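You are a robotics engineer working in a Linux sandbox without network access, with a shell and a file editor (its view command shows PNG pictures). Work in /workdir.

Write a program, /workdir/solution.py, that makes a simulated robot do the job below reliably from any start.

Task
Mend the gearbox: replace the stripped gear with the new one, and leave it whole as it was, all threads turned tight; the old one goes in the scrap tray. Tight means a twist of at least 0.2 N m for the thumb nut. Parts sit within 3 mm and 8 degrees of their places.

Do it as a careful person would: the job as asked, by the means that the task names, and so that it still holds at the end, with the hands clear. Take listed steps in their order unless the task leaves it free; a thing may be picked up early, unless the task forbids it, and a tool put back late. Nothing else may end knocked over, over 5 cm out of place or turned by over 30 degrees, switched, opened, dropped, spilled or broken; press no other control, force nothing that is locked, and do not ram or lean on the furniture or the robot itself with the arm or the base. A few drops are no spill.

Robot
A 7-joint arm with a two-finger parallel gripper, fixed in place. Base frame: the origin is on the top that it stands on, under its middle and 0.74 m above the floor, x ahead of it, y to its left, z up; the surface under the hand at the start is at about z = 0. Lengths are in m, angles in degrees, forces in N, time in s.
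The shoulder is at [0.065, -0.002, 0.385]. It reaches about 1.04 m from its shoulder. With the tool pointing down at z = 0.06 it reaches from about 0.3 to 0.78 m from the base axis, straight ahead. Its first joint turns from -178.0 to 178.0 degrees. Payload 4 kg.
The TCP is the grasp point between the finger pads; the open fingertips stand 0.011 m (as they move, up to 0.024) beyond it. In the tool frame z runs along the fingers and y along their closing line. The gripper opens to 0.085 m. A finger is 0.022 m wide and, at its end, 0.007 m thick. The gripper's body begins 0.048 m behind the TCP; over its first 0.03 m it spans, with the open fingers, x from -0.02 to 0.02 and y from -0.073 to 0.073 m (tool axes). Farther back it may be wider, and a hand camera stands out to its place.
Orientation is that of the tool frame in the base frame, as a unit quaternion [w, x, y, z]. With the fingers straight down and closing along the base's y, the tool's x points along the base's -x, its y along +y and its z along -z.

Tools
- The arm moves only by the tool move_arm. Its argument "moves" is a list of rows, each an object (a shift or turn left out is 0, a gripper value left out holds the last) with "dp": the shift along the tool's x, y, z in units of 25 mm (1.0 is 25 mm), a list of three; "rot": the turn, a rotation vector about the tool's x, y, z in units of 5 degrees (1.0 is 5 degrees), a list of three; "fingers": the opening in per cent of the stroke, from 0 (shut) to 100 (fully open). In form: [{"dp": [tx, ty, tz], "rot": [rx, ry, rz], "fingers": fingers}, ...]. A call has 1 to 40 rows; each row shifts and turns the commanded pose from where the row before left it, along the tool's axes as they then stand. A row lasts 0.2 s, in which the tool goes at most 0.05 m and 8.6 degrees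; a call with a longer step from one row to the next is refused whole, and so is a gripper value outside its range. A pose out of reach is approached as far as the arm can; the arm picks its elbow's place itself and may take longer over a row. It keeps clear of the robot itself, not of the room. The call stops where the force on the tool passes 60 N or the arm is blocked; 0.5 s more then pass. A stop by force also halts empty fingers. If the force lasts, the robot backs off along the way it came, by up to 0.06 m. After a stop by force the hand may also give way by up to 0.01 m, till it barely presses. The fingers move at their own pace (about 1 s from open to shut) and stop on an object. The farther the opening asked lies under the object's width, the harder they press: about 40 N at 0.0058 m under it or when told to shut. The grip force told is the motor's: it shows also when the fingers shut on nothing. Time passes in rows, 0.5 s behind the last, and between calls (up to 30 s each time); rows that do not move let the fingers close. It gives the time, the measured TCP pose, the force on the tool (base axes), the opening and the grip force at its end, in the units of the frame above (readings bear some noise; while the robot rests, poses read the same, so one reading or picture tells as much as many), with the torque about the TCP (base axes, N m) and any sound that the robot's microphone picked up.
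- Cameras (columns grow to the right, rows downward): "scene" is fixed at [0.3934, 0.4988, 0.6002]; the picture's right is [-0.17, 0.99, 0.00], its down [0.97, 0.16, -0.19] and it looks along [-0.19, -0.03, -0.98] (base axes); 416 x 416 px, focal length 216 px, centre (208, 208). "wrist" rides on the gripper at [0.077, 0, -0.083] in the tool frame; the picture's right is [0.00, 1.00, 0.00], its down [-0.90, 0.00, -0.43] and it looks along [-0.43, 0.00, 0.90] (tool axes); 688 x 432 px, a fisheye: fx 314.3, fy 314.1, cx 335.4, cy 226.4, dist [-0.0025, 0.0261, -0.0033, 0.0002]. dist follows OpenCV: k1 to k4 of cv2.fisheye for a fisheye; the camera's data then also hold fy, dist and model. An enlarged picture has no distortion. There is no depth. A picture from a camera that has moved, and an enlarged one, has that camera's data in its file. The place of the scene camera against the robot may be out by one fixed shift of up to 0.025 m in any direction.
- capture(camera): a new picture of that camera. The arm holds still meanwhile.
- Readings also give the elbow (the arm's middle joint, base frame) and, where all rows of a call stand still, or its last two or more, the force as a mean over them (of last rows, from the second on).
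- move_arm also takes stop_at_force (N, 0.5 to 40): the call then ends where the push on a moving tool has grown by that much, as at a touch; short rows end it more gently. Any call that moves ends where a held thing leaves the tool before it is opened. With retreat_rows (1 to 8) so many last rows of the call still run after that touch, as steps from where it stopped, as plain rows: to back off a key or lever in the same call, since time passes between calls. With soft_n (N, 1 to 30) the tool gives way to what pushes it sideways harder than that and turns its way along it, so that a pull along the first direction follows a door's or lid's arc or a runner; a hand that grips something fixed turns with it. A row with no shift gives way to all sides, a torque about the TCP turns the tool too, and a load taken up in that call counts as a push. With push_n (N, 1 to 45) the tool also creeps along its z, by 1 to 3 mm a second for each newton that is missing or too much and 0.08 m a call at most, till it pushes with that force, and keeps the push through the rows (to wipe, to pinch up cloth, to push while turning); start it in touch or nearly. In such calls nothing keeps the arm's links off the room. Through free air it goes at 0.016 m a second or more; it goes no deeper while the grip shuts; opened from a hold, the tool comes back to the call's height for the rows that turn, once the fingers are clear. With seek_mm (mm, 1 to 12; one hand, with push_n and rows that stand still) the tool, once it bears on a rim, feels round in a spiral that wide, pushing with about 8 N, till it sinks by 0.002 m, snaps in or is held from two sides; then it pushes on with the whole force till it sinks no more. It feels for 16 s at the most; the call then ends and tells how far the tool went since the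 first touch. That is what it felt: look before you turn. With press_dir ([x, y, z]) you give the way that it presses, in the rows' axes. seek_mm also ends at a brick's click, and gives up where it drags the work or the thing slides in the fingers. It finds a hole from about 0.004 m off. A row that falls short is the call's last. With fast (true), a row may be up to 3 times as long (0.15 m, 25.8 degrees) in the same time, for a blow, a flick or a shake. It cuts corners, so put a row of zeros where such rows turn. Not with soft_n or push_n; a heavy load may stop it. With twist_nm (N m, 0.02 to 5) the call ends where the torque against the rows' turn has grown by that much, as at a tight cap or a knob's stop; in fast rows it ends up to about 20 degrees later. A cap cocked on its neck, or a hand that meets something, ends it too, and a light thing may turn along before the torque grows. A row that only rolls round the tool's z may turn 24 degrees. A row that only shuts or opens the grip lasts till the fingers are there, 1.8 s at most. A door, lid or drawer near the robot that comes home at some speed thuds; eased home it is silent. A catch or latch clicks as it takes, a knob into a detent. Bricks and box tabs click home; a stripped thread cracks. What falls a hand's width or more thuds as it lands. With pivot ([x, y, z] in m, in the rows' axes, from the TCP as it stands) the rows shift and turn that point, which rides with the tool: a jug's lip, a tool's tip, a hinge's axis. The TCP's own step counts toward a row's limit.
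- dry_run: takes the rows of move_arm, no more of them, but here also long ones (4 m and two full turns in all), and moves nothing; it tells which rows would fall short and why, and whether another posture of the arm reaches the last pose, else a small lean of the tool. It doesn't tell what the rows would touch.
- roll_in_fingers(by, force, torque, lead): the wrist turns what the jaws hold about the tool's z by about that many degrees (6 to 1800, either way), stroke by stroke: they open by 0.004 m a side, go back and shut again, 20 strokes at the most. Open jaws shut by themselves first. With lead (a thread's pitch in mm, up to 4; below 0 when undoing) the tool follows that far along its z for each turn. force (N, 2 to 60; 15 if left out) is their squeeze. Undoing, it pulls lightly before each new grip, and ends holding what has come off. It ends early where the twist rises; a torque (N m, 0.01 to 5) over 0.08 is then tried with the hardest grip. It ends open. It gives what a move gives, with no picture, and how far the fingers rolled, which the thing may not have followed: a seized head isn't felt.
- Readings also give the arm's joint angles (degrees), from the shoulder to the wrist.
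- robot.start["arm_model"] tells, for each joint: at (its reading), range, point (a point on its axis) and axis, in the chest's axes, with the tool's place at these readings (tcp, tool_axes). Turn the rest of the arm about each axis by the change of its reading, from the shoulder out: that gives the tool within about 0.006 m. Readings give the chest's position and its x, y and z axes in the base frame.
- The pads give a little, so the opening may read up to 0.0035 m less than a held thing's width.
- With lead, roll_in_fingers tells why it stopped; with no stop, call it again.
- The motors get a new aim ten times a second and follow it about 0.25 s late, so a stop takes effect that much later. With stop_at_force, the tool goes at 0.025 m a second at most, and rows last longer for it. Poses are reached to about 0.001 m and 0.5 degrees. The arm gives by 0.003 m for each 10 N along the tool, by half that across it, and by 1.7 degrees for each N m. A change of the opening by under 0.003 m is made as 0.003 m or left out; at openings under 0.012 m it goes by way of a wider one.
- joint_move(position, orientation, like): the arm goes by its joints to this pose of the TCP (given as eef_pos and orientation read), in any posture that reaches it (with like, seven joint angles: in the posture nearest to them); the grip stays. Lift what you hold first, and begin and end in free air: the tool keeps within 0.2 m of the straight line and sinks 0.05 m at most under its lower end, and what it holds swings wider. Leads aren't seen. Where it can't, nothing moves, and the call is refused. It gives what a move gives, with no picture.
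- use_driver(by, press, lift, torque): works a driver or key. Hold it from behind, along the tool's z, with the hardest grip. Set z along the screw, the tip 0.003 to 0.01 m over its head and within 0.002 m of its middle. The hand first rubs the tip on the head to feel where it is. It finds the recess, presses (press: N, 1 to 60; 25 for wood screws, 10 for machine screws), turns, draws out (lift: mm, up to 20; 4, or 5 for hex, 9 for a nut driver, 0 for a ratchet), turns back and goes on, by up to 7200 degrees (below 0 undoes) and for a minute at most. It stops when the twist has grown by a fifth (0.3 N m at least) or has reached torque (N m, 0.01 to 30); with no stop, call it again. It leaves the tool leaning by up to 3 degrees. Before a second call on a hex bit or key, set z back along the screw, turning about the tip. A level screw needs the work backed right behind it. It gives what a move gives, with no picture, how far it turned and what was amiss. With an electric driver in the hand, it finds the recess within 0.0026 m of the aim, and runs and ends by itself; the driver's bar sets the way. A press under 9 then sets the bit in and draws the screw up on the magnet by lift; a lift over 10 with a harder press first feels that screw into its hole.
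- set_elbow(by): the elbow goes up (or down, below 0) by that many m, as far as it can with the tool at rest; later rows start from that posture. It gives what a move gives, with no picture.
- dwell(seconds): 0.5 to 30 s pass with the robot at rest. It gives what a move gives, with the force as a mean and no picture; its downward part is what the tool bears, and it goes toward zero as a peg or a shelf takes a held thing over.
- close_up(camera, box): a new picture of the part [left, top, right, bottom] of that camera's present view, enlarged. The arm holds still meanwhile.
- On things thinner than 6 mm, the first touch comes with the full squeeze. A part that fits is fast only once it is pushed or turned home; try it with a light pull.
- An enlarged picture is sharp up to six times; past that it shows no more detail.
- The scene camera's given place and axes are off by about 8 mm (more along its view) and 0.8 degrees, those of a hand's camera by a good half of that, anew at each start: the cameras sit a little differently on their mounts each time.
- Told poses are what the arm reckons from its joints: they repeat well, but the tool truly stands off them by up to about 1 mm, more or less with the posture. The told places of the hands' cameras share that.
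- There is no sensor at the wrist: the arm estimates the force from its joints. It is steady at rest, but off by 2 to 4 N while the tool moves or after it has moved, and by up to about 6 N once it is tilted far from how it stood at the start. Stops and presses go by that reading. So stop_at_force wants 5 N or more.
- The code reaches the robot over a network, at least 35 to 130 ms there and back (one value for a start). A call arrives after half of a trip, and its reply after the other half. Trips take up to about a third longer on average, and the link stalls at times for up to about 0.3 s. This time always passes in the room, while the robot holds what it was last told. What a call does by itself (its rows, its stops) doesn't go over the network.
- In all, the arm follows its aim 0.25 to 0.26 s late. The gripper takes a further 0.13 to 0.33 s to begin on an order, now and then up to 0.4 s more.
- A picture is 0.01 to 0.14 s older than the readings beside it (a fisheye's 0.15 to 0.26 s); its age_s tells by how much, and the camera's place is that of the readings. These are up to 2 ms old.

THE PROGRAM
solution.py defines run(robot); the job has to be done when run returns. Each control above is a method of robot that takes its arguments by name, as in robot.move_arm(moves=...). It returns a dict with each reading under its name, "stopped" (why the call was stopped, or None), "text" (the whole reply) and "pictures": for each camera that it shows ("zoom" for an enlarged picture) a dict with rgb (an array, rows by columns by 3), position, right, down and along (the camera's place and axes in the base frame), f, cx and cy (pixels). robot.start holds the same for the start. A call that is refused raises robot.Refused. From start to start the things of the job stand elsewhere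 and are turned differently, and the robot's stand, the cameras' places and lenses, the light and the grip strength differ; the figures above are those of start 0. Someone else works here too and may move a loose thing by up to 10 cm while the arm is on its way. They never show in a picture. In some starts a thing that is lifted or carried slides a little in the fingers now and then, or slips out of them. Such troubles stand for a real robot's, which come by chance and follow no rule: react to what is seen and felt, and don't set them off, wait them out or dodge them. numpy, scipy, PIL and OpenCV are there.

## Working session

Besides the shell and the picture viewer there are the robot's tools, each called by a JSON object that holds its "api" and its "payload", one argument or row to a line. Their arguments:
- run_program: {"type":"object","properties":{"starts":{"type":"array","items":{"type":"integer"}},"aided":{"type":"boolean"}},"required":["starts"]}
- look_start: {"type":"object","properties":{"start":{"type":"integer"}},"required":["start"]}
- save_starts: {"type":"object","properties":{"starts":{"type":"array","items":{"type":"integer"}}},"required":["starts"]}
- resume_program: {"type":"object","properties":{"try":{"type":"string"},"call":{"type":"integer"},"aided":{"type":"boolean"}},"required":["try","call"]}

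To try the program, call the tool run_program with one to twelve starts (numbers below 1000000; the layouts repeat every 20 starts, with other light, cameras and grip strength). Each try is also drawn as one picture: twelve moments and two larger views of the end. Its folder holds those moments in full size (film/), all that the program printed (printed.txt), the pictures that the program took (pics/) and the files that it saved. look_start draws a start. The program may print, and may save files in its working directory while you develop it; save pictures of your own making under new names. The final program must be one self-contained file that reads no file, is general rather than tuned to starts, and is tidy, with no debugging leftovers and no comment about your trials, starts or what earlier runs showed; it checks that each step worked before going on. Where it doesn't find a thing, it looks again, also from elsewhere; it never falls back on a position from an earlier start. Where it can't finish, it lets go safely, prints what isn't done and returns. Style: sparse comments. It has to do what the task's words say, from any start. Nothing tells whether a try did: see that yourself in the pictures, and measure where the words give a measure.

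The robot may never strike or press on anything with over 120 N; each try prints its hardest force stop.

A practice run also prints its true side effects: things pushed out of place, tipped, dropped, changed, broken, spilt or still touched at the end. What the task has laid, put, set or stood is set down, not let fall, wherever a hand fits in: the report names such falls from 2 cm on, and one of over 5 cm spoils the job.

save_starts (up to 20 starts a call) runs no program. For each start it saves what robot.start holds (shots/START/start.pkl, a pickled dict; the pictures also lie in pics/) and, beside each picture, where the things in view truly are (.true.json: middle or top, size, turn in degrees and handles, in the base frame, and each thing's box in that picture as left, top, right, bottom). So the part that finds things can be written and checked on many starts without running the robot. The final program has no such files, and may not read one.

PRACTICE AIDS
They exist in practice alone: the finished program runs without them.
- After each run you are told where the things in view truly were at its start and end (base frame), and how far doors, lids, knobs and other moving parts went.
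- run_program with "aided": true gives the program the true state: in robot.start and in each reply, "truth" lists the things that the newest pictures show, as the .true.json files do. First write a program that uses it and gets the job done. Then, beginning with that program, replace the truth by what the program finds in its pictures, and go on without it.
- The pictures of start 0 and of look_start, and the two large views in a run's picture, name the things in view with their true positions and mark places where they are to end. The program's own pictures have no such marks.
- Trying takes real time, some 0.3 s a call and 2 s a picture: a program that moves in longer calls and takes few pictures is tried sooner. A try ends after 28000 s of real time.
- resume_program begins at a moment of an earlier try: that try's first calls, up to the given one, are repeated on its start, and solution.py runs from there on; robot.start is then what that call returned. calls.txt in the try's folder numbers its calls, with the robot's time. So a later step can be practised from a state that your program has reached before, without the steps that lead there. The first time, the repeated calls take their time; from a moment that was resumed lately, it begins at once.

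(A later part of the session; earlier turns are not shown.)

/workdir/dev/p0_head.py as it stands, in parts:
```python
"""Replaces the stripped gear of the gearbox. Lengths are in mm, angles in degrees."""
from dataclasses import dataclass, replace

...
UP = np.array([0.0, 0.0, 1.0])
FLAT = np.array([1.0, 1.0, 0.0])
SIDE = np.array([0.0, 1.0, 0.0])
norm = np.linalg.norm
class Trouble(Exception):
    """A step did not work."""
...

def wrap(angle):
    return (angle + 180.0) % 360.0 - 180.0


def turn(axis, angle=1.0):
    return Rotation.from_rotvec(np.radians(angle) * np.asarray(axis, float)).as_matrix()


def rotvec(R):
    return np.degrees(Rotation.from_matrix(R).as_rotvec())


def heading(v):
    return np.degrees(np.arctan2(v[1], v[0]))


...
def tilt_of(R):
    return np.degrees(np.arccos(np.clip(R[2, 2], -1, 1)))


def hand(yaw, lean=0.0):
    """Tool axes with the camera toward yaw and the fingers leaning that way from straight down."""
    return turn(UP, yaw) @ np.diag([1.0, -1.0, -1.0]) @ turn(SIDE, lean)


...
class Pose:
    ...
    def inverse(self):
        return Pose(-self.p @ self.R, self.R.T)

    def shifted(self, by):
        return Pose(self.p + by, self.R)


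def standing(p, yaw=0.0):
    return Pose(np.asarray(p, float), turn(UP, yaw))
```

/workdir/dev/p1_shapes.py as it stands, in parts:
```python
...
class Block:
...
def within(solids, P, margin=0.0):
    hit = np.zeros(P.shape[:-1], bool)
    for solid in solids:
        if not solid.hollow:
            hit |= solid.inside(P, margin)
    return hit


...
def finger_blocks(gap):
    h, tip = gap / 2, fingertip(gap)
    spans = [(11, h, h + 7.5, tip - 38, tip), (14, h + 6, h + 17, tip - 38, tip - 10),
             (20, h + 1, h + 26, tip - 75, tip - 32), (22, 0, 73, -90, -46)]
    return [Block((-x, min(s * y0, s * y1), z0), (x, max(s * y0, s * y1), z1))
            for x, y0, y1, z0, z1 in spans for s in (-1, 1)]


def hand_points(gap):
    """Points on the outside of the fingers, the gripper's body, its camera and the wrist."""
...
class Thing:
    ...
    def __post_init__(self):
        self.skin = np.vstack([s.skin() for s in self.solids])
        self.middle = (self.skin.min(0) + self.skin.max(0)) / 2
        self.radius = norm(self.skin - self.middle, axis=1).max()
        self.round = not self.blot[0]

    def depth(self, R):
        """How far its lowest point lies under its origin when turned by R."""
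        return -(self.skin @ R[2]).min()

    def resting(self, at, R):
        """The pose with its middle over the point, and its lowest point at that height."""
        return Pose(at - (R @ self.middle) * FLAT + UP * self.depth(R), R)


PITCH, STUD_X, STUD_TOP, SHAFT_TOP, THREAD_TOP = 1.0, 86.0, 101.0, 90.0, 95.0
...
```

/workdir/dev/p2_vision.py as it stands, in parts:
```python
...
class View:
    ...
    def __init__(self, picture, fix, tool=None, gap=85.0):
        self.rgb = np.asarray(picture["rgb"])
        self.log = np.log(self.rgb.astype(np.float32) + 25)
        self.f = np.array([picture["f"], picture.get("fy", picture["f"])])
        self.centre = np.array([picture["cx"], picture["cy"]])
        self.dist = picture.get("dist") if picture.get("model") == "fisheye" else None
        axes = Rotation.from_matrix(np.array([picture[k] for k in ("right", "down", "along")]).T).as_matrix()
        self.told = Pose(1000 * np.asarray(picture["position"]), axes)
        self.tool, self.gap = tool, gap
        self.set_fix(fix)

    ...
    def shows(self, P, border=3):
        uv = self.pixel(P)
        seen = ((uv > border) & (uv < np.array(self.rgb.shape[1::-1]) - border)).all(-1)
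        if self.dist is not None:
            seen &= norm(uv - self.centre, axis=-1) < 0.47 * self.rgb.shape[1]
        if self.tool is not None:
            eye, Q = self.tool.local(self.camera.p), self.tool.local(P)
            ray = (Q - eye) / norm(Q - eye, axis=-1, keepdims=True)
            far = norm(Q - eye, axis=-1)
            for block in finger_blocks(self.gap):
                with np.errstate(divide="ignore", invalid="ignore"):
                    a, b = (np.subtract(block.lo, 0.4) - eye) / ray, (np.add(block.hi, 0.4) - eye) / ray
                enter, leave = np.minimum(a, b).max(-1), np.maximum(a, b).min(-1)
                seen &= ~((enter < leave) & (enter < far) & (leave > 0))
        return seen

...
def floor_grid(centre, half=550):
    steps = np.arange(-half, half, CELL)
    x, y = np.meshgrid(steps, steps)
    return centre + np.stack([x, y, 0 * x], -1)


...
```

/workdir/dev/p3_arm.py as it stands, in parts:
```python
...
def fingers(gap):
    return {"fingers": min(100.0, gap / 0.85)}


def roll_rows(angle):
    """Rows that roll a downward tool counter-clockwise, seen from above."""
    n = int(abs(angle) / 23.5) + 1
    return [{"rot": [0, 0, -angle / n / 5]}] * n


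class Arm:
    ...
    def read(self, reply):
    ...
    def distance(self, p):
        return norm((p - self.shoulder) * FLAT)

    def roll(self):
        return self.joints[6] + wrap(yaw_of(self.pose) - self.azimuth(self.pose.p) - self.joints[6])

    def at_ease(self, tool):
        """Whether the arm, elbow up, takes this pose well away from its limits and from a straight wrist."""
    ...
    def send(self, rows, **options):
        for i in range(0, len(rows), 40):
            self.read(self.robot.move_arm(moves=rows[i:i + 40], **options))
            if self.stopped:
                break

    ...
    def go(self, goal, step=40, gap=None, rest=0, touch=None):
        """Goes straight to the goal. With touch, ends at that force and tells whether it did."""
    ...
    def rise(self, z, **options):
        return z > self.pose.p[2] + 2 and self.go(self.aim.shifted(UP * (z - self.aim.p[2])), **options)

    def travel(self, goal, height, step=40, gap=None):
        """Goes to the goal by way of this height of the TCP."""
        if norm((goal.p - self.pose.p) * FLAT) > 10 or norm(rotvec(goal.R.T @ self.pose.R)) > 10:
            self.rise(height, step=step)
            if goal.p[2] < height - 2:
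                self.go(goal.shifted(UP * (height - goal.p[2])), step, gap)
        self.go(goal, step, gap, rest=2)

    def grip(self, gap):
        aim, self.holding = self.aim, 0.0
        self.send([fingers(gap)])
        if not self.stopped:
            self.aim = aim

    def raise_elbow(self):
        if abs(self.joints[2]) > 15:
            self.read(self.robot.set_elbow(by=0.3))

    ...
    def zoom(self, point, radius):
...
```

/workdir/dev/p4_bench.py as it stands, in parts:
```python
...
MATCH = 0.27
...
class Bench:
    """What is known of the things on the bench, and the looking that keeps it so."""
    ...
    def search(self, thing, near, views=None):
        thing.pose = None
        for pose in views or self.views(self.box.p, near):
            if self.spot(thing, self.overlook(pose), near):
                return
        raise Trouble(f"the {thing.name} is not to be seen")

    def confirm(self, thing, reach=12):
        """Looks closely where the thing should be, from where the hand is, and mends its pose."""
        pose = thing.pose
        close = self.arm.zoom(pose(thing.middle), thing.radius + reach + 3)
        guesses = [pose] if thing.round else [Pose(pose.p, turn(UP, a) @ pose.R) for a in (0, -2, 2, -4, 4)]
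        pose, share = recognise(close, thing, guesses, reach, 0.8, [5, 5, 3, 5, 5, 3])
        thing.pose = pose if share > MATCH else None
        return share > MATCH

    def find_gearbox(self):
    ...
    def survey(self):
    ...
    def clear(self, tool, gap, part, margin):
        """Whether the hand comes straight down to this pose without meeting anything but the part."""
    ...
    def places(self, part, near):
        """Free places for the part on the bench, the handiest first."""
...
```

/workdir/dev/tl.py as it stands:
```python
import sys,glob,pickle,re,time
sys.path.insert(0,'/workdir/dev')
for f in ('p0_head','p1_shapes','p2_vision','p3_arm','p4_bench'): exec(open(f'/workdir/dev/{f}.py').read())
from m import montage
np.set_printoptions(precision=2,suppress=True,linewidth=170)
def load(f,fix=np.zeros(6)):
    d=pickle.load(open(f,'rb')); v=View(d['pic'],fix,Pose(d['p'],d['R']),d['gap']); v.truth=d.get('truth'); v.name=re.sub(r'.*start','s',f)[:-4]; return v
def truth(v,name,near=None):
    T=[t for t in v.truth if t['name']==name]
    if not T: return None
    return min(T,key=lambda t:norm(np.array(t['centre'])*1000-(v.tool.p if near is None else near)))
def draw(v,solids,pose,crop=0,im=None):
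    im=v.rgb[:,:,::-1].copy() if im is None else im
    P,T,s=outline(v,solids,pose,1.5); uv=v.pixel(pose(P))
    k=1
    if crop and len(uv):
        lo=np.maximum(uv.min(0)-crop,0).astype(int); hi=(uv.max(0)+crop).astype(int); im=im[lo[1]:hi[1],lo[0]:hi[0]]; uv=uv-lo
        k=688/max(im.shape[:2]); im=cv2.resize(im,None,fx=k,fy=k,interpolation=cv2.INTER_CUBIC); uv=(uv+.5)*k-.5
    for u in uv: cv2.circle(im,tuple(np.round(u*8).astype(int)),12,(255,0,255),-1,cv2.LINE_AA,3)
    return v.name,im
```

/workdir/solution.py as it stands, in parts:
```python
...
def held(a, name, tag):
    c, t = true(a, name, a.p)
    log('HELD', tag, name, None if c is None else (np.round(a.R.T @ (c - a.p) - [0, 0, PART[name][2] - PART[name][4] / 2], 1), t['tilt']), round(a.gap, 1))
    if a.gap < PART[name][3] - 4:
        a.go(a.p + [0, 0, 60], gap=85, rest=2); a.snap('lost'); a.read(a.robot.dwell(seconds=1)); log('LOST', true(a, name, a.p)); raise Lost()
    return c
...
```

```bash
cd /workdir/dev; cat > p5_job.py <<'EOF'
# ---------------------------------------------------------------- job

TRAVEL = 118.0  # a carried part's lowest point clears the gearbox at this height
HOVER = 45.0
STROKE = 290.0
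BACK_LEAN = 38.0  # leaning back any farther brings the camera down to the bench


def tipped(yaw, tilt):
    return turn(UP, yaw) @ turn(SIDE, -tilt)


def about(yaw, steps):
    return [yaw + sign * step for step in steps for sign in ((1, -1) if step else (1,))]


class Job:
    def __init__(self, robot):
        self.robot = robot
        self.arm = Arm(robot)
        self.bench = Bench(self.arm)
        self.untouched = list(self.bench.fitted)
        self.part = self.held = self.last_seen = None
        self.todo = ["finding the parts"]

    def grasp(self, part, pose, yaw, lean):
        """The tool pose and the width for gripping the part when it lies in this pose."""
        height, width = part.grip - 15, part.width
        if tilt_of(pose.R) > 135 and part.round:
            wheel = max(part.solids, key=lambda s: s.r)
            height, width = (wheel.z0 + wheel.z1) / 2, 2 * wheel.r
        R = hand(yaw, lean)
        tool = Pose(pose([0, 0, height]) - 15 * R[:, 2], R)
        tips = hand_points(width + 3)
        tips = tips[tips[:, 2] > -20]
        for _ in range(15):
            if tool(tips)[:, 2].min() > 2 and not within(part.solids, pose.local(tool(tips)), 0.5).any():
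                break
            tool = tool.shifted(UP)
        return tool, width

    def righting_grasps(self, part, pose):
        """Grips from the front of the bench that lie as nearly along a fallen part's axis as can be."""
        front, tilt = heading(self.bench.box.R[:, 1]), tilt_of(pose.R)
        yaws = about(front, (0, 20, 40, 60)) if tilt > 165 else [heading(-pose.R[:, 2])]
        grasps = [self.grasp(part, pose, yaw, min(lean, tilt))
                  for lean in (65, 52) for yaw in yaws if abs(wrap(yaw - front)) < 70]
        return [grasp for grasp in grasps if self.arm.at_ease(grasp[0])]

    def plan(self, part):
        """The best free way to grip the part: tool pose, width and opening."""
        arm, pose = self.arm, part.pose
        tilt, azimuth, r = tilt_of(pose.R), arm.azimuth(pose.p), arm.distance(pose.p)
        lean = 0 if 250 < r < 700 else np.degrees(np.arcsin(np.clip((r - np.clip(r, 290, 675)) / 320, -0.5, 0.7)))
        if not part.round:
            if tilt > 35:
                raise Trouble(f"the {part.name} lies on its side")
            yaws = about(heading(pose.R[:, 0]), (0, 180))
        elif 10 < tilt < 165:
            yaws = about(heading(pose.R[:, 2]), (0, 180))
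        else:
            yaws = about(azimuth, (0, 15, 30)) if lean else about(self.bench.yaw, range(0, 135, 15))
        if not part.round or 10 < tilt < 165:
            yaws = [min(yaws, key=lambda yaw: abs(wrap(yaw - azimuth)))]
        grasps = self.righting_grasps(part, pose) if tilt > 35 else []
        grasps += [self.grasp(part, pose, yaw, lean) for yaw in yaws]
        for margin, spare in ((5, 24), (2, 14), (0, 8)):
            for tool, width in grasps:
                if self.bench.clear(tool, width + spare, part, margin):
                    return tool, width, width + spare
        raise Trouble(f"there is no room to grip the {part.name}")

    def close_on(self, part, width):
        arm = self.arm
        arm.grip(0)
        if not width - 4 < arm.gap < width + 3:
            arm.grip(width + 12)
            raise Trouble(f"the fingers missed the {part.name}")
        axis = arm.pose.R.T @ (UP if tilt_of(part.pose.R) < 10 else part.pose.R[:, 2]) * [1, 0, 1]
        axis /= norm(axis)
        middle = arm.pose.local(part.pose(part.middle)) * [1, 0, 1]
        self.held = Pose(middle - axis * part.middle[2], np.array([np.cross(axis, SIDE), -SIDE, axis]).T)
        self.part, part.pose, arm.holding = part, None, arm.gap

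    def skew(self):
        """The tilt that the held part has when the tool points straight down."""
        return np.degrees(np.arctan2(-self.held.R[0, 2], -self.held.R[2, 2]))

    def height(self, R):
        """The height of the TCP at which the hand and its load clear the gearbox."""
        if not self.arm.holding:
            return TRAVEL + 26
        return TRAVEL + max(26, self.part.depth(R @ self.held.R) - R[2] @ self.held.p)

    def lift(self):
        arm = self.arm
        if arm.rise(self.height(arm.pose.R), step=8, touch=22):
            raise Stuck(f"the {self.part.name} doesn't come free")

    def let_go(self):
        arm, part = self.arm, self.part
        part.pose = arm.pose @ self.held
        arm.grip(arm.gap + 16)
        arm.rise(arm.pose.p[2] + HOVER, step=15, rest=2)

    def on_stud(self, part):
        x, y, z = self.bench.box.local(part.pose.p)
        return part in self.bench.nuts and np.hypot(abs(x) - STUD_X, y) < 5 and z > 80 and tilt_of(part.pose.R) < 12

    def pick(self, part):
        """Finds the part and lifts it in whatever grip it allows."""
        arm, bench = self.arm, self.bench
        known = part in self.untouched
        self.untouched = [p for p in self.untouched if p is not part]
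        for _ in range(5):
            if part.pose is None:
                bench.search(part, self.last_seen)
            self.last_seen = part.pose.p
            if self.on_stud(part):
                self.unscrew(part)
                return self.lift()
            tool, width, gap = self.plan(part)
            arm.travel(tool.shifted(UP * HOVER), self.height(tool.R), gap=gap)
            arm.raise_elbow()
            if not known:
                if not bench.confirm(part):
                    continue
                tool, width, gap = self.plan(part)
                if norm((tool.p - arm.pose.p) * FLAT) > 14 or norm(rotvec(tool.R.T @ arm.pose.R)) > 12:
                    continue
                arm.go(tool.shifted(UP * (HOVER - 10)), gap=gap)
            if arm.go(tool, step=8, touch=12):
                arm.rise(arm.pose.p[2] + HOVER, step=10)
                raise Trouble(f"the fingers met something at the {part.name}")
            self.close_on(part, width)
            return self.lift()
        raise Trouble(f"the {part.name} can't be made out from close by")

    def fetch(self, part):
        """Lifts the part in a straight grip; sets it down and grips it anew as often as that takes."""
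        for _ in range(6):
            if self.arm.holding:
                self.lift()
            else:
                self.pick(part)
            if abs(self.skew()) < 6 and norm(self.held.p - [0, 0, part.grip]) < 11:
                return
            self.park(part)
        raise Trouble(f"the {part.name} can't be set upright")

    def inspect(self):
        """Sees how the part now sits between the fingers."""
        arm, part = self.arm, self.part
        pads = Pose(np.array([0, 0, 15.0]), np.eye(3))
        guesses = [arm.pose @ Pose(pads.p + [0, 0, slid], turn(SIDE, pitch)) @ pads.inverse() @ self.held
                   for slid in (0, 6, 12, -6) for pitch in (0, 7, -7, 15, -15)]
        close = arm.zoom(guesses[0](part.middle), part.radius + 10)
        pose, share = recognise(close, part, guesses, 9, 0.6, [4, 4, 4, 0.7, 5, 0.7])
        if share > MATCH:
            self.held = arm.pose.inverse() @ Pose(pose.p, trued(pose.R, guesses[0].R[:, 2], 2.5))

    def descend(self, goal, force):
        """Lets the part down toward the goal till it bears; returns how far over the goal that is."""
        tool = goal @ self.held.inverse()
        self.arm.go(tool.shifted(-6 * UP), step=4, touch=force)
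        return (self.arm.pose @ self.held).p[2] - goal.p[2]

    def hover(self, goal, clearance):
        arm, tool = self.arm, goal @ self.held.inverse()
        arm.travel(tool.shifted(UP * (clearance + 14)), max(self.height(tool.R), self.height(arm.pose.R)), step=25)
        arm.raise_elbow()
        self.inspect()
        arm.go((goal @ self.held.inverse()).shifted(UP * clearance), step=10)

    def resting_place(self, part):
        """A free place for the held part, as upright as this grip allows."""
        arm, bench, skew = self.arm, self.bench, self.skew()
        tilt = max(abs(skew) - BACK_LEAN, 0)
        if tilt > part.steady:
            tilt = min(rest for rest in part.rests if rest >= tilt)
        front = heading(bench.box.R[:, 1])
        yaws = about(front, (0, 20, 40, 55)) if tilt > part.steady else about(bench.yaw, (0, 45, 90))
        yaws = yaws if part.round else [bench.yaw]
        for spot in bench.places(part, arm.pose.p):
            for yaw in yaws:
                yaw += 180 * (skew < 0 and part.steady < tilt < 180)
                goal = part.resting(spot, tipped(yaw, np.copysign(tilt, skew)))
                tool = goal @ self.held.inverse()
                if tilt_of(-tool.R) > 10 and not arm.at_ease(tool):
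                    continue
                if bench.clear(tool.shifted(6 * UP), arm.gap + 16, part, 8) and (tilt <= part.steady or any(
                        bench.clear(grip, width + 24, part, 10) for grip, width in self.righting_grasps(part, goal))):
                    return goal
        raise Trouble(f"there is no place to put the {part.name}")

    def park(self, part):
        goal = self.resting_place(part)
        self.hover(goal, 45)
        if not -4.5 < self.descend(goal, 6) < 6:
            self.bench.taken.append(goal.p * FLAT)
            raise Trouble(f"the place for the {part.name} isn't free")
        self.let_go()
        if tilt_of(goal.R) <= part.steady:
            part.pose = standing(part.pose.p * FLAT, heading(part.pose.R[:, 0]))

    def scrap(self, gear):
        arm, bench, tray = self.arm, self.bench, self.bench.tray
        if tray.pose is not None:
            self.last_seen = tray.pose.p
            self.hover(standing(tray.pose.p, bench.yaw), TRAVEL - 14)
            load = self.held(gear.skin)
            bench.confirm(tray, 35, Block(load.min(0), load.max(0)))
        if tray.pose is None:
            self.park(gear)
            bench.search(tray, self.last_seen)
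            raise Trouble("the scrap tray had been moved")
        goal = standing(tray.pose.p * FLAT + 4 * UP, bench.yaw)
        arm.travel((goal @ self.held.inverse()).shifted(40 * UP), self.height(arm.pose.R), step=25)
        if self.descend(goal, 6) > 8:
            raise Trouble("the gear met something in the scrap tray")
        self.let_go()

    def scrapped(self):
        bench = self.bench
        for thing in (bench.tray, bench.old):
            bench.search(thing, thing.pose.p)
        return (np.abs(bench.tray.pose.local(bench.old.pose(bench.old.middle))) < [50, 40, 45]).all()

    def mount(self, part):
        arm, bench = self.arm, self.bench
        seat, nut = bench.seat(part), part in bench.nuts
        top = STUD_TOP if nut or part is bench.bridge else SHAFT_TOP
        goal = standing(seat.p * FLAT + UP * THREAD_TOP, arm.azimuth(seat.p)) if nut else standing(seat.p, bench.yaw)
        self.hover(goal, top - goal.p[2] + 5)
        if abs(self.skew()) > 12:
            raise Trouble(f"the {part.name} has turned in the fingers")
        for tries_left in (2, 1, 0):
            if self.descend(goal, 8 if tries_left == 2 else 12) < 2.5:
                break
            if not tries_left:
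                raise Trouble(f"the {part.name} doesn't go home")
            arm.send([{}] * 3, push_n=8, seek_mm=4)
            goal = Pose((arm.pose @ self.held).p * FLAT + goal.p * UP, goal.R)
        if nut:
            self.screw_on(part)
        else:
            self.let_go()
        part.pose = seat
        if not bench.confirm(part, 8) or norm(part.pose.p - seat.p) > 3 or tilt_of(part.pose.R) > 6:
            raise Trouble(f"the {part.name} doesn't sit in its place")
        part.pose = seat

    def wind_up(self, nut, foot, roll):
        """Brings the open fingers round the nut, with the wrist rolled for the next stroke."""
        arm = self.arm
        tool = Pose(foot + UP * nut.grip, hand(arm.azimuth(foot) + roll))
        arm.send([fingers(nut.width + 8)] + roll_rows(roll - arm.roll()))
        if norm(arm.pose.p - tool.p) > 1 and arm.go(tool, step=8, touch=15):
            raise Trouble("the fingers met something at the thumb nut")

    def unscrew(self, nut):
        arm, local = self.arm, self.bench.box.local(nut.pose.p)
        foot = self.bench.box([np.copysign(STUD_X, local[0]), 0, local[2]])
        arm.travel(Pose(foot + UP * (nut.grip + 32), hand(arm.azimuth(foot))), TRAVEL + 26, gap=nut.width + 12)
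        arm.raise_elbow()
        for _ in range(14):
            self.wind_up(nut, foot, -STROKE / 2)
            arm.send([fingers(0)] + roll_rows(STROKE))
            if abs(arm.gap - nut.width) > 4:
                arm.grip(nut.width + 12)
                raise Trouble("the fingers missed the thumb nut")
            z = arm.pose.p[2]
            arm.send([{"dp": [0, 0, -2 / 25]}] * 2 + [{}] * 2)
            if arm.pose.p[2] - z > 2.7 and abs(arm.force[2]) < 5.5:
                nut.pose = standing(arm.pose.p - UP * nut.grip)
                return self.close_on(nut, nut.width)
            arm.go(arm.pose.shifted(UP * (z - arm.pose.p[2])))
            foot[2] = min(foot[2] + PITCH * STROKE / 360, THREAD_TOP + 1)
        arm.grip(nut.width + 12)
        raise Trouble("the thumb nut doesn't come off")

    def screw_on(self, nut):
        arm, seat = self.arm, self.bench.seat(nut)
        foot = seat.p * FLAT + UP * THREAD_TOP
        nut.pose = standing(foot)
        arm.grip(nut.width + 8)
        arm.go(Pose(foot + UP * nut.grip, hand(arm.azimuth(foot))))
        for _ in range(18):
            self.wind_up(nut, foot, STROKE / 2)
            arm.send([fingers(0), {"dp": [0, 0, 1.2 / 25]}] + roll_rows(-STROKE), twist_nm=0.25)
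            foot[2] = max(foot[2] - PITCH * (STROKE / 2 - arm.roll()) / 360, seat.p[2])
            if arm.stopped and foot[2] < seat.p[2] + 2:
                arm.read(self.robot.roll_in_fingers(by=60, force=40, torque=0.3, lead=PITCH))
                if "twist" in arm.stopped:
                    arm.grip(nut.width + 12)
                    return arm.rise(arm.pose.p[2] + HOVER, step=15, rest=2)
        arm.grip(nut.width + 12)
        raise Trouble("the thumb nut doesn't get tight")

    def persist(self, step, part):
        """Fetches the part and does the step with it; after a mishap, looks again and starts over."""
        arm = self.arm
        for _ in range(7):
            try:
                self.fetch(part)
                return step(part)
            except (Trouble, self.robot.Refused) as trouble:
                print(f"{part.name}: {trouble}")
                if isinstance(trouble, Dropped):
                    arm.grip(part.width + 12)
                    self.last_seen = arm.pose.p
                elif isinstance(trouble, Stuck):
                    self.let_go()
                if not arm.holding:
                    part.pose = None
        raise Trouble(f"the {part.name} can't be managed")

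    def work(self):
        bench = self.bench
        bench.find_gearbox()
        bench.survey()
        steps = [(f"taking off the {part.name}", self.park, part) for part in bench.fitted[:-1]]
        steps += [("scrapping the stripped gear", self.scrap, bench.old)]
        steps += [(f"fitting the {part.name}", self.mount, part)
                  for part in [bench.new, bench.black, bench.blue, bench.disc, bench.bridge] + bench.nuts]
        self.todo = [text for text, _, _ in steps] + ["checking the scrap tray"]
        for _, step, part in steps:
            self.persist(step, part)
            self.todo.pop(0)
        for _ in range(3):
            if self.scrapped():
                return self.todo.clear()
            self.persist(self.scrap, bench.old)

    def withdraw(self):
        for step in (self.lift, lambda: self.park(self.part)) * 3:
            with suppress(Trouble, self.robot.Refused):
                if self.arm.holding:
                    step()
        with suppress(Trouble, self.robot.Refused):
            if self.arm.holding:
                self.arm.go(self.arm.pose.shifted(-UP * self.arm.pose.p[2]), step=4, touch=6)
                self.let_go()
            self.arm.rise(250)


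def run(robot):
    job = Job(robot)
    try:
        job.work()
    except (Trouble, robot.Refused) as trouble:
        print(f"Stopped: {trouble}.")
    job.withdraw()
    print("Not done: " + "; ".join(job.todo) + "." if job.todo else "The gearbox is mended.")
EOF
python3 - <<'EOF'
def sub(f,a,b):
    s=open(f).read(); assert a in s,(f,a); open(f,'w').write(s.replace(a,b))
sub('p0_head.py','from dataclasses','from contextlib import suppress\nfrom dataclasses')
sub('p0_head.py','def wrap(','''class Stuck(Trouble):
    """The part does not follow the fingers."""


def wrap(''')
sub('p0_head.py','def hand(','''def trued(R, axis, within_angle):
    """R, turned to have its z along the axis if it nearly has."""
    off = np.degrees(np.cross(R[:, 2], axis))
    return turn(off) @ R if R[:, 2] @ axis > np.cos(np.radians(within_angle)) else R


def hand(''')
sub('p1_shapes.py','''        self.round = not self.blot[0]
''','''        self.round = not self.blot[0]
        self.steady = 30.0  # the tilt from which it still drops back on its foot
        if self.round:
            solid = [s for s in self.solids if not s.hollow]
            centre = np.average([s.z0 + s.z1 for s in solid], weights=[s.r ** 2 * (s.z1 - s.z0) for s in solid]) / 2
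            self.steady = np.degrees(np.arctan(solid[0].r / centre)) - 4
''')
sub('p2_vision.py','self.tool, self.gap = tool, gap','self.tool, self.blocks = tool, finger_blocks(gap)')
sub('p2_vision.py','for block in finger_blocks(self.gap):','for block in self.blocks:')
sub('p4_bench.py','''    def confirm(self, thing, reach=12):''','''    def confirm(self, thing, reach=12, *in_the_way):''')
sub('p4_bench.py','''        guesses = [pose] if thing.round''','''        close.blocks += in_the_way
        guesses = [pose] if thing.round''')
sub('p4_bench.py','''        thing.pose = pose if share > MATCH else None''','''        thing.pose = Pose(pose.p, trued(pose.R, UP, 4)) if share > MATCH else None''')
sub('tl.py',"v.truth=d.get('truth');","v.truth=d.get('truth'); v.gap=d['gap'];")
sub('tl.py',"'p4_bench')","'p4_bench','p5_job')")
EOF
cat > h.py <<'EOF'


# ---- dev harness
import pickle, traceback, time, sys
np.set_printoptions(precision=1, suppress=True, linewidth=200)
LOG = open('log.txt', 'w')
def log(*a):
    LOG.write(' '.join(str(x) for x in a) + '\n'); LOG.flush()
_print = print
def print(*a):
    log('PRINT', *a); _print(*a)
TN = {'bridge': 'bearing bridge', 'gearbox': 'bearing bridge', 'scrap tray': 'scrap'}
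class Proxy:
    def __init__(s, r): s.r = r; s.start = r.start; s.Refused = r.Refused; s.o = r.start; s.n = 0; s.k = 0
    def __getattr__(s, name):
        def call(**kw):
            s.n += 1
            who = '<'.join(f.name for f in traceback.extract_stack()[-2::-1] if f.name not in ('send', 'go', 'call', 'run', 'work', 'persist', '<module>', '_run'))[:44]
            try: o = getattr(s.r, name)(**kw)
            except s.Refused as e: log(s.n, name, 'REFUSED', e); raise
            s.o = o
            if name in ('capture', 'close_up'):
                s.pic = list(o['pictures'].values())[0]
                if name == 'capture': s.save('wide')
            else:
                opt = {k: v for k, v in kw.items() if k != 'moves'}
                ex = [l for l in o['text'].split('\n') if l.split(':')[0] not in KNOWN and not (o['stopped'] and l.startswith('stopped'))]
                log(s.n, f"{o['t']:.0f}", name if name != 'move_arm' else '', who, opt or '', 'p', np.array(o['eef_pos']) * 1000, 'F', o['ft_force'], 'Mz', o['moment'][2], 'gap', round(o['opening'] * 1000, 1), 'q', np.array(o['joint angles']).astype(int), (o['stopped'] or '')[:70], ex or '')
            return o
        return call
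    def save(s, tag, **more):
        s.k += 1; a = s.job.arm; b = s.job.bench.box
        w, x, y, z = s.o['orientation']
        pickle.dump(dict(pic=s.pic, p=np.array(s.o['eef_pos']) * 1000, R=Rotation.from_quat([x, y, z, w]).as_matrix(), gap=s.o['opening'] * 1000, fix=a.fix, truth=s.o.get('truth'), box=b and (b.p, b.R), **more), open('%03d_%s.pkl' % (s.k, tag), 'wb'))
    def true(s, thing, p):
        T = [t for t in s.o.get('truth') or [] if t['name'] == TN.get(thing.name, thing.name)]
        if not T: return None, None
        t = min(T, key=lambda t: norm(np.array(t.get('centre', t.get('top'))) * 1000 - p))
        return np.array(t.get('centre', t.get('top'))) * 1000, t
KNOWN = ['t', 'eef_pos', 'orientation', 'ft_force', 'mean force', 'moment', 'opening', 'gripper_force', 'joint angles', 'elbow', "joints allow a turn about the tool's z of", 'chest position', 'chest axes']
_recognise, _calibrate, _run = recognise, calibrate, run
def recognise(view, thing, guesses, reach, grain, sigma):
    t0 = time.process_time(); pose, share = _recognise(view, thing, guesses, reach, grain, sigma)
    who = sys._getframe(1).f_code.co_name
    if who != 'calibrate': PX.save(who + '_' + thing.name.replace(' ', '')[:8], name=thing.name, guesses=[(g.p, g.R) for g in guesses], args=(reach, grain, sigma), pose=(pose.p, pose.R), share=share)
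    c, t = PX.true(thing, pose(thing.middle))
    log('  SEE', PX.k, who, thing.name, 'share %.2f' % share, pose.p, 'tilt %.0f' % tilt_of(pose.R), 'dguess', pose.p - guesses[0].p, *(() if c is None else ('ERR', pose(thing.middle) - c, 'tilt', t.get('tilt'), 'yaw', t.get('yaw'))), '%.1fs' % (time.process_time() - t0))
    return pose, share
def calibrate(views, box, nut):
    fix, box = _calibrate(views, box, nut); log('CAL', np.round(fix, 2).tolist(), box.p, '%.2f' % heading(box.R[:, 0])); return fix, box
_init = Job.__init__
def _i(self, robot): robot.job = self; _init(self, robot)
Job.__init__ = _i
def run(robot):
    global PX
    PX = Proxy(robot)
    try: _run(PX)
    except Exception: log(traceback.format_exc()); _print('EXCEPTION', traceback.format_exc()[-300:])
EOF
cat > x1.py <<'EOF'
def _work(self):
    b = self.bench; b.find_gearbox(); b.survey()
    log('BOX', b.box.p, heading(b.box.R[:, 0]), 'new', b.box.local(b.new.pose.p), 'tray', b.box.local(b.tray.pose.p))
    g = b.box(floor_grid(np.zeros(3), 400))[::-1]; cv2.imwrite('room.png', np.clip(b.room(g) * 4, 0, 255).astype(np.uint8))
    self.todo = []
Job.work = _work
EOF
cat > mk.sh <<'EOF'
#!/bin/bash
# mk.sh [extra files]: build solution.py from the parts
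cd /workdir/dev; cat p0_head.py p1_shapes.py p2_vision.py p3_arm.py p4_bench.py p5_job.py "$@" > ../solution.py; python3 -m py_compile ../solution.py && wc -l ../solution.py
EOF
chmod +x mk.sh; ./mk.sh h.py x1.py
```

```text
1218 ../solution.py
```

{"api": "run_program", "payload": {
  "starts": [0,3,7,13,15,18],
  "aided": true
}}

```text
start 0: the program ran to its end; ended at 5 s after 3 calls; force stops 0; side effects: none; picture: runs/010_start0/film.png
truly, at the start (base frame, m): new gear middle [0.114, 0.255, 0.025], turned 3.0 degrees; black gear middle [0.301, 0.335, 0.064], turned -135.0 degrees; blue gear middle [0.273, 0.307, 0.061], turned -132.0 degrees; encoder disc middle [0.273, 0.307, 0.077], turned -135.0 degrees; bearing bridge middle [0.301, 0.335, 0.093], turned -135.0 degrees; thumb nut middle [0.362, 0.396, 0.097], turned -135.0 degrees; thumb nut middle [0.24, 0.274, 0.097], turned -135.0 degrees; stripped gear middle [0.33, 0.363, 0.059], turned -135.0 degrees; scrap top [0.528, 0.491, 0.004], turned -135.0 degrees; scrap tray middle [0.528, 0.491, 0.014], turned -135.0 degrees
truly, at the end (base frame, m): new gear middle [0.114, 0.255, 0.025], turned 3.0 degrees; black gear middle [0.301, 0.335, 0.064], turned -135.0 degrees; blue gear middle [0.273, 0.307, 0.061], turned -132.0 degrees; encoder disc middle [0.273, 0.307, 0.077], turned -135.0 degrees; bearing bridge middle [0.301, 0.335, 0.093], turned -135.0 degrees; thumb nut middle [0.362, 0.396, 0.097], turned -135.0 degrees; thumb nut middle [0.24, 0.274, 0.097], turned -135.0 degrees; stripped gear middle [0.33, 0.363, 0.059], turned -135.0 degrees; scrap top [0.528, 0.491, 0.004], turned -135.0 degrees
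EXCEPTION      ~~~~~~~~~~~~~~~~~~^^^^^^^^^^^^^^^^
  File "solution.py", line 1178, in call
    if name == 'capture': s.save('wide')
                          ~~~~~~^^^^^^^^
  File "solution.py", line 1187, in save
    w, x, y, z = s.o['orientation']
                 ~~~^^^^^^^^^^^^^^^
KeyError: 'orientation'

start 3: the program ran to its end; ended at 6 s after 3 calls; force stops 0; side effects: none; picture: runs/010_start3/film.png
truly, at the start (base frame, m): new gear middle [0.292, -0.745, 0.025], turned -80.0 degrees; black gear middle [0.126, -0.5, 0.064], turned -90.0 degrees; blue gear middle [0.126, -0.54, 0.061], turned -87.0 degrees; encoder disc middle [0.126, -0.54, 0.077], turned -90.0 degrees; bearing bridge middle [0.126, -0.5, 0.093], turned -90.0 degrees; thumb nut middle [0.126, -0.414, 0.097], turned -90.0 degrees; thumb nut middle [0.126, -0.586, 0.097], turned -90.0 degrees; stripped gear middle [0.126, -0.46, 0.059], turned -90.0 degrees; scrap top [0.176, -0.23, 0.004], turned -90.0 degrees; leaflet middle [0.403, -0.416, 0.133], turned -82.0 degrees; scrap tray middle [0.176, -0.23, 0.014], turned -90.0 degrees
truly, at the end (base frame, m): new gear middle [0.292, -0.745, 0.025], turned -80.0 degrees; black gear middle [0.126, -0.5, 0.064], turned -90.0 degrees; blue gear middle [0.126, -0.54, 0.061], turned -87.0 degrees; encoder disc middle [0.126, -0.54, 0.077], turned -90.0 degrees; bearing bridge middle [0.126, -0.5, 0.093], turned -90.0 degrees; thumb nut middle [0.126, -0.414, 0.097], turned -90.0 degrees; thumb nut middle [0.126, -0.586, 0.097], turned -90.0 degrees; stripped gear middle [0.126, -0.46, 0.059], turned -90.0 degrees; scrap top [0.176, -0.23, 0.004], turned -90.0 degrees; leaflet middle [0.403, -0.416, 0.133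], turned -82.0 degrees; scrap tray middle [0.176, -0.23, 0.014], turned -90.0 degrees
EXCEPTION      ~~~~~~~~~~~~~~~~~~^^^^^^^^^^^^^^^^
  File "solution.py", line 1178, in call
    if name == 'capture': s.save('wide')
                          ~~~~~~^^^^^^^^
  File "solution.py", line 1187, in save
    w, x, y, z = s.o['orientation']
                 ~~~^^^^^^^^^^^^^^^
KeyError: 'orientation'

start 7: the program ran to its end; ended at 4 s after 3 calls; force stops 0; side effects: none; picture: runs/010_start7/film.png
truly, at the start (base frame, m): new gear middle [0.048, -0.632, 0.025], turned 72.0 degrees; black gear middle [0.126, -0.5, 0.064], turned -90.0 degrees; blue gear middle [0.126, -0.54, 0.061], turned -87.0 degrees; encoder disc middle [0.126, -0.54, 0.077], turned -90.0 degrees; bearing bridge middle [0.126, -0.5, 0.093], turned -90.0 degrees; thumb nut middle [0.126, -0.414, 0.097], turned -90.0 degrees; thumb nut middle [0.126, -0.586, 0.097], turned -90.0 degrees; stripped gear middle [0.126, -0.46, 0.059], turned -90.0 degrees; scrap top [0.223, -0.494, 0.004], turned -94.0 degrees
truly, at the end (base frame, m): new gear middle [0.048, -0.632, 0.025], turned 72.0 degrees; black gear middle [0.126, -0.5, 0.064], turned -90.0 degrees; blue gear middle [0.126, -0.54, 0.061], turned -87.0 degrees; encoder disc middle [0.126, -0.54, 0.077], turned -90.0 degrees; bearing bridge middle [0.126, -0.5, 0.093], turned -90.0 degrees; thumb nut middle [0.126, -0.414, 0.097], turned -90.0 degrees; thumb nut middle [0.126, -0.586, 0.097], turned -90.0 degrees; stripped gear middle [0.126, -0.46, 0.059], turned -90.0 degrees; scrap top [0.223, -0.494, 0.004], turned -94.0 degrees
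EXCEPTION      ~~~~~~~~~~~~~~~~~~^^^^^^^^^^^^^^^^
  File "solution.py", line 1178, in call
    if name == 'capture': s.save('wide')
                          ~~~~~~^^^^^^^^
  File "solution.py", line 1187, in save
    w, x, y, z = s.o['orientation']
                 ~~~^^^^^^^^^^^^^^^
KeyError: 'orientation'

start 13: the program ran to its end; ended at 8 s after 4 calls; force stops 0; side effects: none; picture: runs/010_start13/film.png
truly, at the start (base frame, m): new gear middle [0.31, 0.394, 0.025], turned -154.0 degrees; black gear middle [0.372, 0.264, 0.064], turned -135.0 degrees; blue gear middle [0.344, 0.236, 0.061], turned -132.0 degrees; encoder disc middle [0.344, 0.236, 0.077], turned -135.0 degrees; bearing bridge middle [0.372, 0.264, 0.093], turned -135.0 degrees; thumb nut middle [0.433, 0.325, 0.097], turned -135.0 degrees; thumb nut middle [0.311, 0.204, 0.097], turned -135.0 degrees; stripped gear middle [0.4, 0.293, 0.059], turned -135.0 degrees; scrap top [0.598, 0.42, 0.004], turned -135.0 degrees; leaflet middle [0.561, 0.078, 0.133], turned -128.0 degrees; notebook middle [0.298, -0.269, 0.007], turned -49.0 degrees
truly, at the end (base frame, m): new gear middle [0.31, 0.394, 0.025], turned -154.0 degrees; black gear middle [0.372, 0.264, 0.064], turned -135.0 degrees; blue gear middle [0.344, 0.236, 0.061], turned -132.0 degrees; encoder disc middle [0.344, 0.236, 0.077], turned -135.0 degrees; bearing bridge middle [0.372, 0.264, 0.093], turned -135.0 degrees; thumb nut middle [0.433, 0.325, 0.097], turned -135.0 degrees; thumb nut middle [0.311, 0.204, 0.097], turned -135.0 degrees; stripped gear middle [0.4, 0.293, 0.059], turned -135.0 degrees; scrap top [0.598, 0.42, 0.004], turned -135.0 degrees; leaflet middle [0.561, 0.078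, 0.133], turned -128.0 degrees
EXCEPTION      ~~~~~~~~~~~~~~~~~~^^^^^^^^^^^^^^^^
  File "solution.py", line 1178, in call
    if name == 'capture': s.save('wide')
                          ~~~~~~^^^^^^^^
  File "solution.py", line 1187, in save
    w, x, y, z = s.o['orientation']
                 ~~~^^^^^^^^^^^^^^^
KeyError: 'orientation'

start 15: the program ran to its end; ended at 8 s after 4 calls; force stops 0; side effects: none; picture: runs/010_start15/film.png
truly, at the start (base frame, m): new gear middle [0.228, 0.179, 0.025], turned 130.0 degrees; black gear middle [0.301, 0.335, 0.064], turned -135.0 degrees; blue gear middle [0.273, 0.307, 0.061], turned -132.0 degrees; encoder disc middle [0.273, 0.307, 0.077], turned -135.0 degrees; bearing bridge middle [0.301, 0.335, 0.093], turned -135.0 degrees; thumb nut middle [0.362, 0.396, 0.097], turned -135.0 degrees; thumb nut middle [0.24, 0.274, 0.097], turned -135.0 degrees; stripped gear middle [0.33, 0.363, 0.059], turned -135.0 degrees; scrap top [0.528, 0.491, 0.004], turned -135.0 degrees; leaflet middle [0.506, 0.224, 0.133], turned -134.0 degrees
truly, at the end (base frame, m): new gear middle [0.228, 0.179, 0.025], turned 130.0 degrees; black gear middle [0.301, 0.335, 0.064], turned -135.0 degrees; blue gear middle [0.273, 0.307, 0.061], turned -132.0 degrees; encoder disc middle [0.273, 0.307, 0.077], turned -135.0 degrees; bearing bridge middle [0.301, 0.335, 0.093], turned -135.0 degrees; thumb nut middle [0.362, 0.396, 0.097], turned -135.0 degrees; thumb nut middle [0.24, 0.274, 0.097], turned -135.0 degrees; stripped gear middle [0.33, 0.363, 0.059], turned -135.0 degrees; scrap top [0.528, 0.491, 0.004], turned -135.0 degrees; leaflet middle [0.506, 0.224, 0.133], turned -134.0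 degrees
EXCEPTION      ~~~~~~~~~~~~~~~~~~^^^^^^^^^^^^^^^^
  File "solution.py", line 1178, in call
    if name == 'capture': s.save('wide')
                          ~~~~~~^^^^^^^^
  File "solution.py", line 1187, in save
    w, x, y, z = s.o['orientation']
                 ~~~^^^^^^^^^^^^^^^
KeyError: 'orientation'

start 18: the program ran to its end; ended at 6 s after 3 calls; force stops 0; side effects: none; picture: runs/010_start18/film.png
truly, at the start (base frame, m): new gear middle [0.345, -0.183, 0.025], turned 28.0 degrees; black gear middle [0.45, -0.076, 0.064], turned -180.0 degrees; blue gear middle [0.41, -0.076, 0.061], turned -177.0 degrees; encoder disc middle [0.41, -0.076, 0.077], turned 180.0 degrees; bearing bridge middle [0.45, -0.076, 0.093], turned 180.0 degrees; thumb nut middle [0.536, -0.076, 0.097], turned 180.0 degrees; thumb nut middle [0.364, -0.076, 0.097], turned 180.0 degrees; stripped gear middle [0.49, -0.076, 0.059], turned 180.0 degrees; scrap top [0.72, -0.126, 0.004], turned 180.0 degrees; leaflet middle [0.363, -0.394, 0.133], turned -178.0 degrees; notebook middle [0.02, -0.401, 0.007], turned -94.0 degrees
truly, at the end (base frame, m): new gear middle [0.345, -0.183, 0.025], turned 28.0 degrees; black gear middle [0.45, -0.076, 0.064], turned -180.0 degrees; blue gear middle [0.41, -0.076, 0.061], turned -177.0 degrees; encoder disc middle [0.41, -0.076, 0.077], turned 180.0 degrees; bearing bridge middle [0.45, -0.076, 0.093], turned 180.0 degrees; thumb nut middle [0.536, -0.076, 0.097], turned 180.0 degrees; thumb nut middle [0.364, -0.076, 0.097], turned 180.0 degrees; stripped gear middle [0.49, -0.076, 0.059], turned 180.0 degrees; scrap top [0.72, -0.126, 0.004], turned 180.0 degrees; leaflet middle [0.363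, -0.394, 0.133], turned -178.0 degrees; notebook middle [0.02, -0.401, 0.007], turned -94.0 degrees
EXCEPTION      ~~~~~~~~~~~~~~~~~~^^^^^^^^^^^^^^^^
  File "solution.py", line 1178, in call
    if name == 'capture': s.save('wide')
                          ~~~~~~^^^^^^^^
  File "solution.py", line 1187, in save
    w, x, y, z = s.o['orientation']
                 ~~~^^^^^^^^^^^^^^^
KeyError: 'orientation'
```

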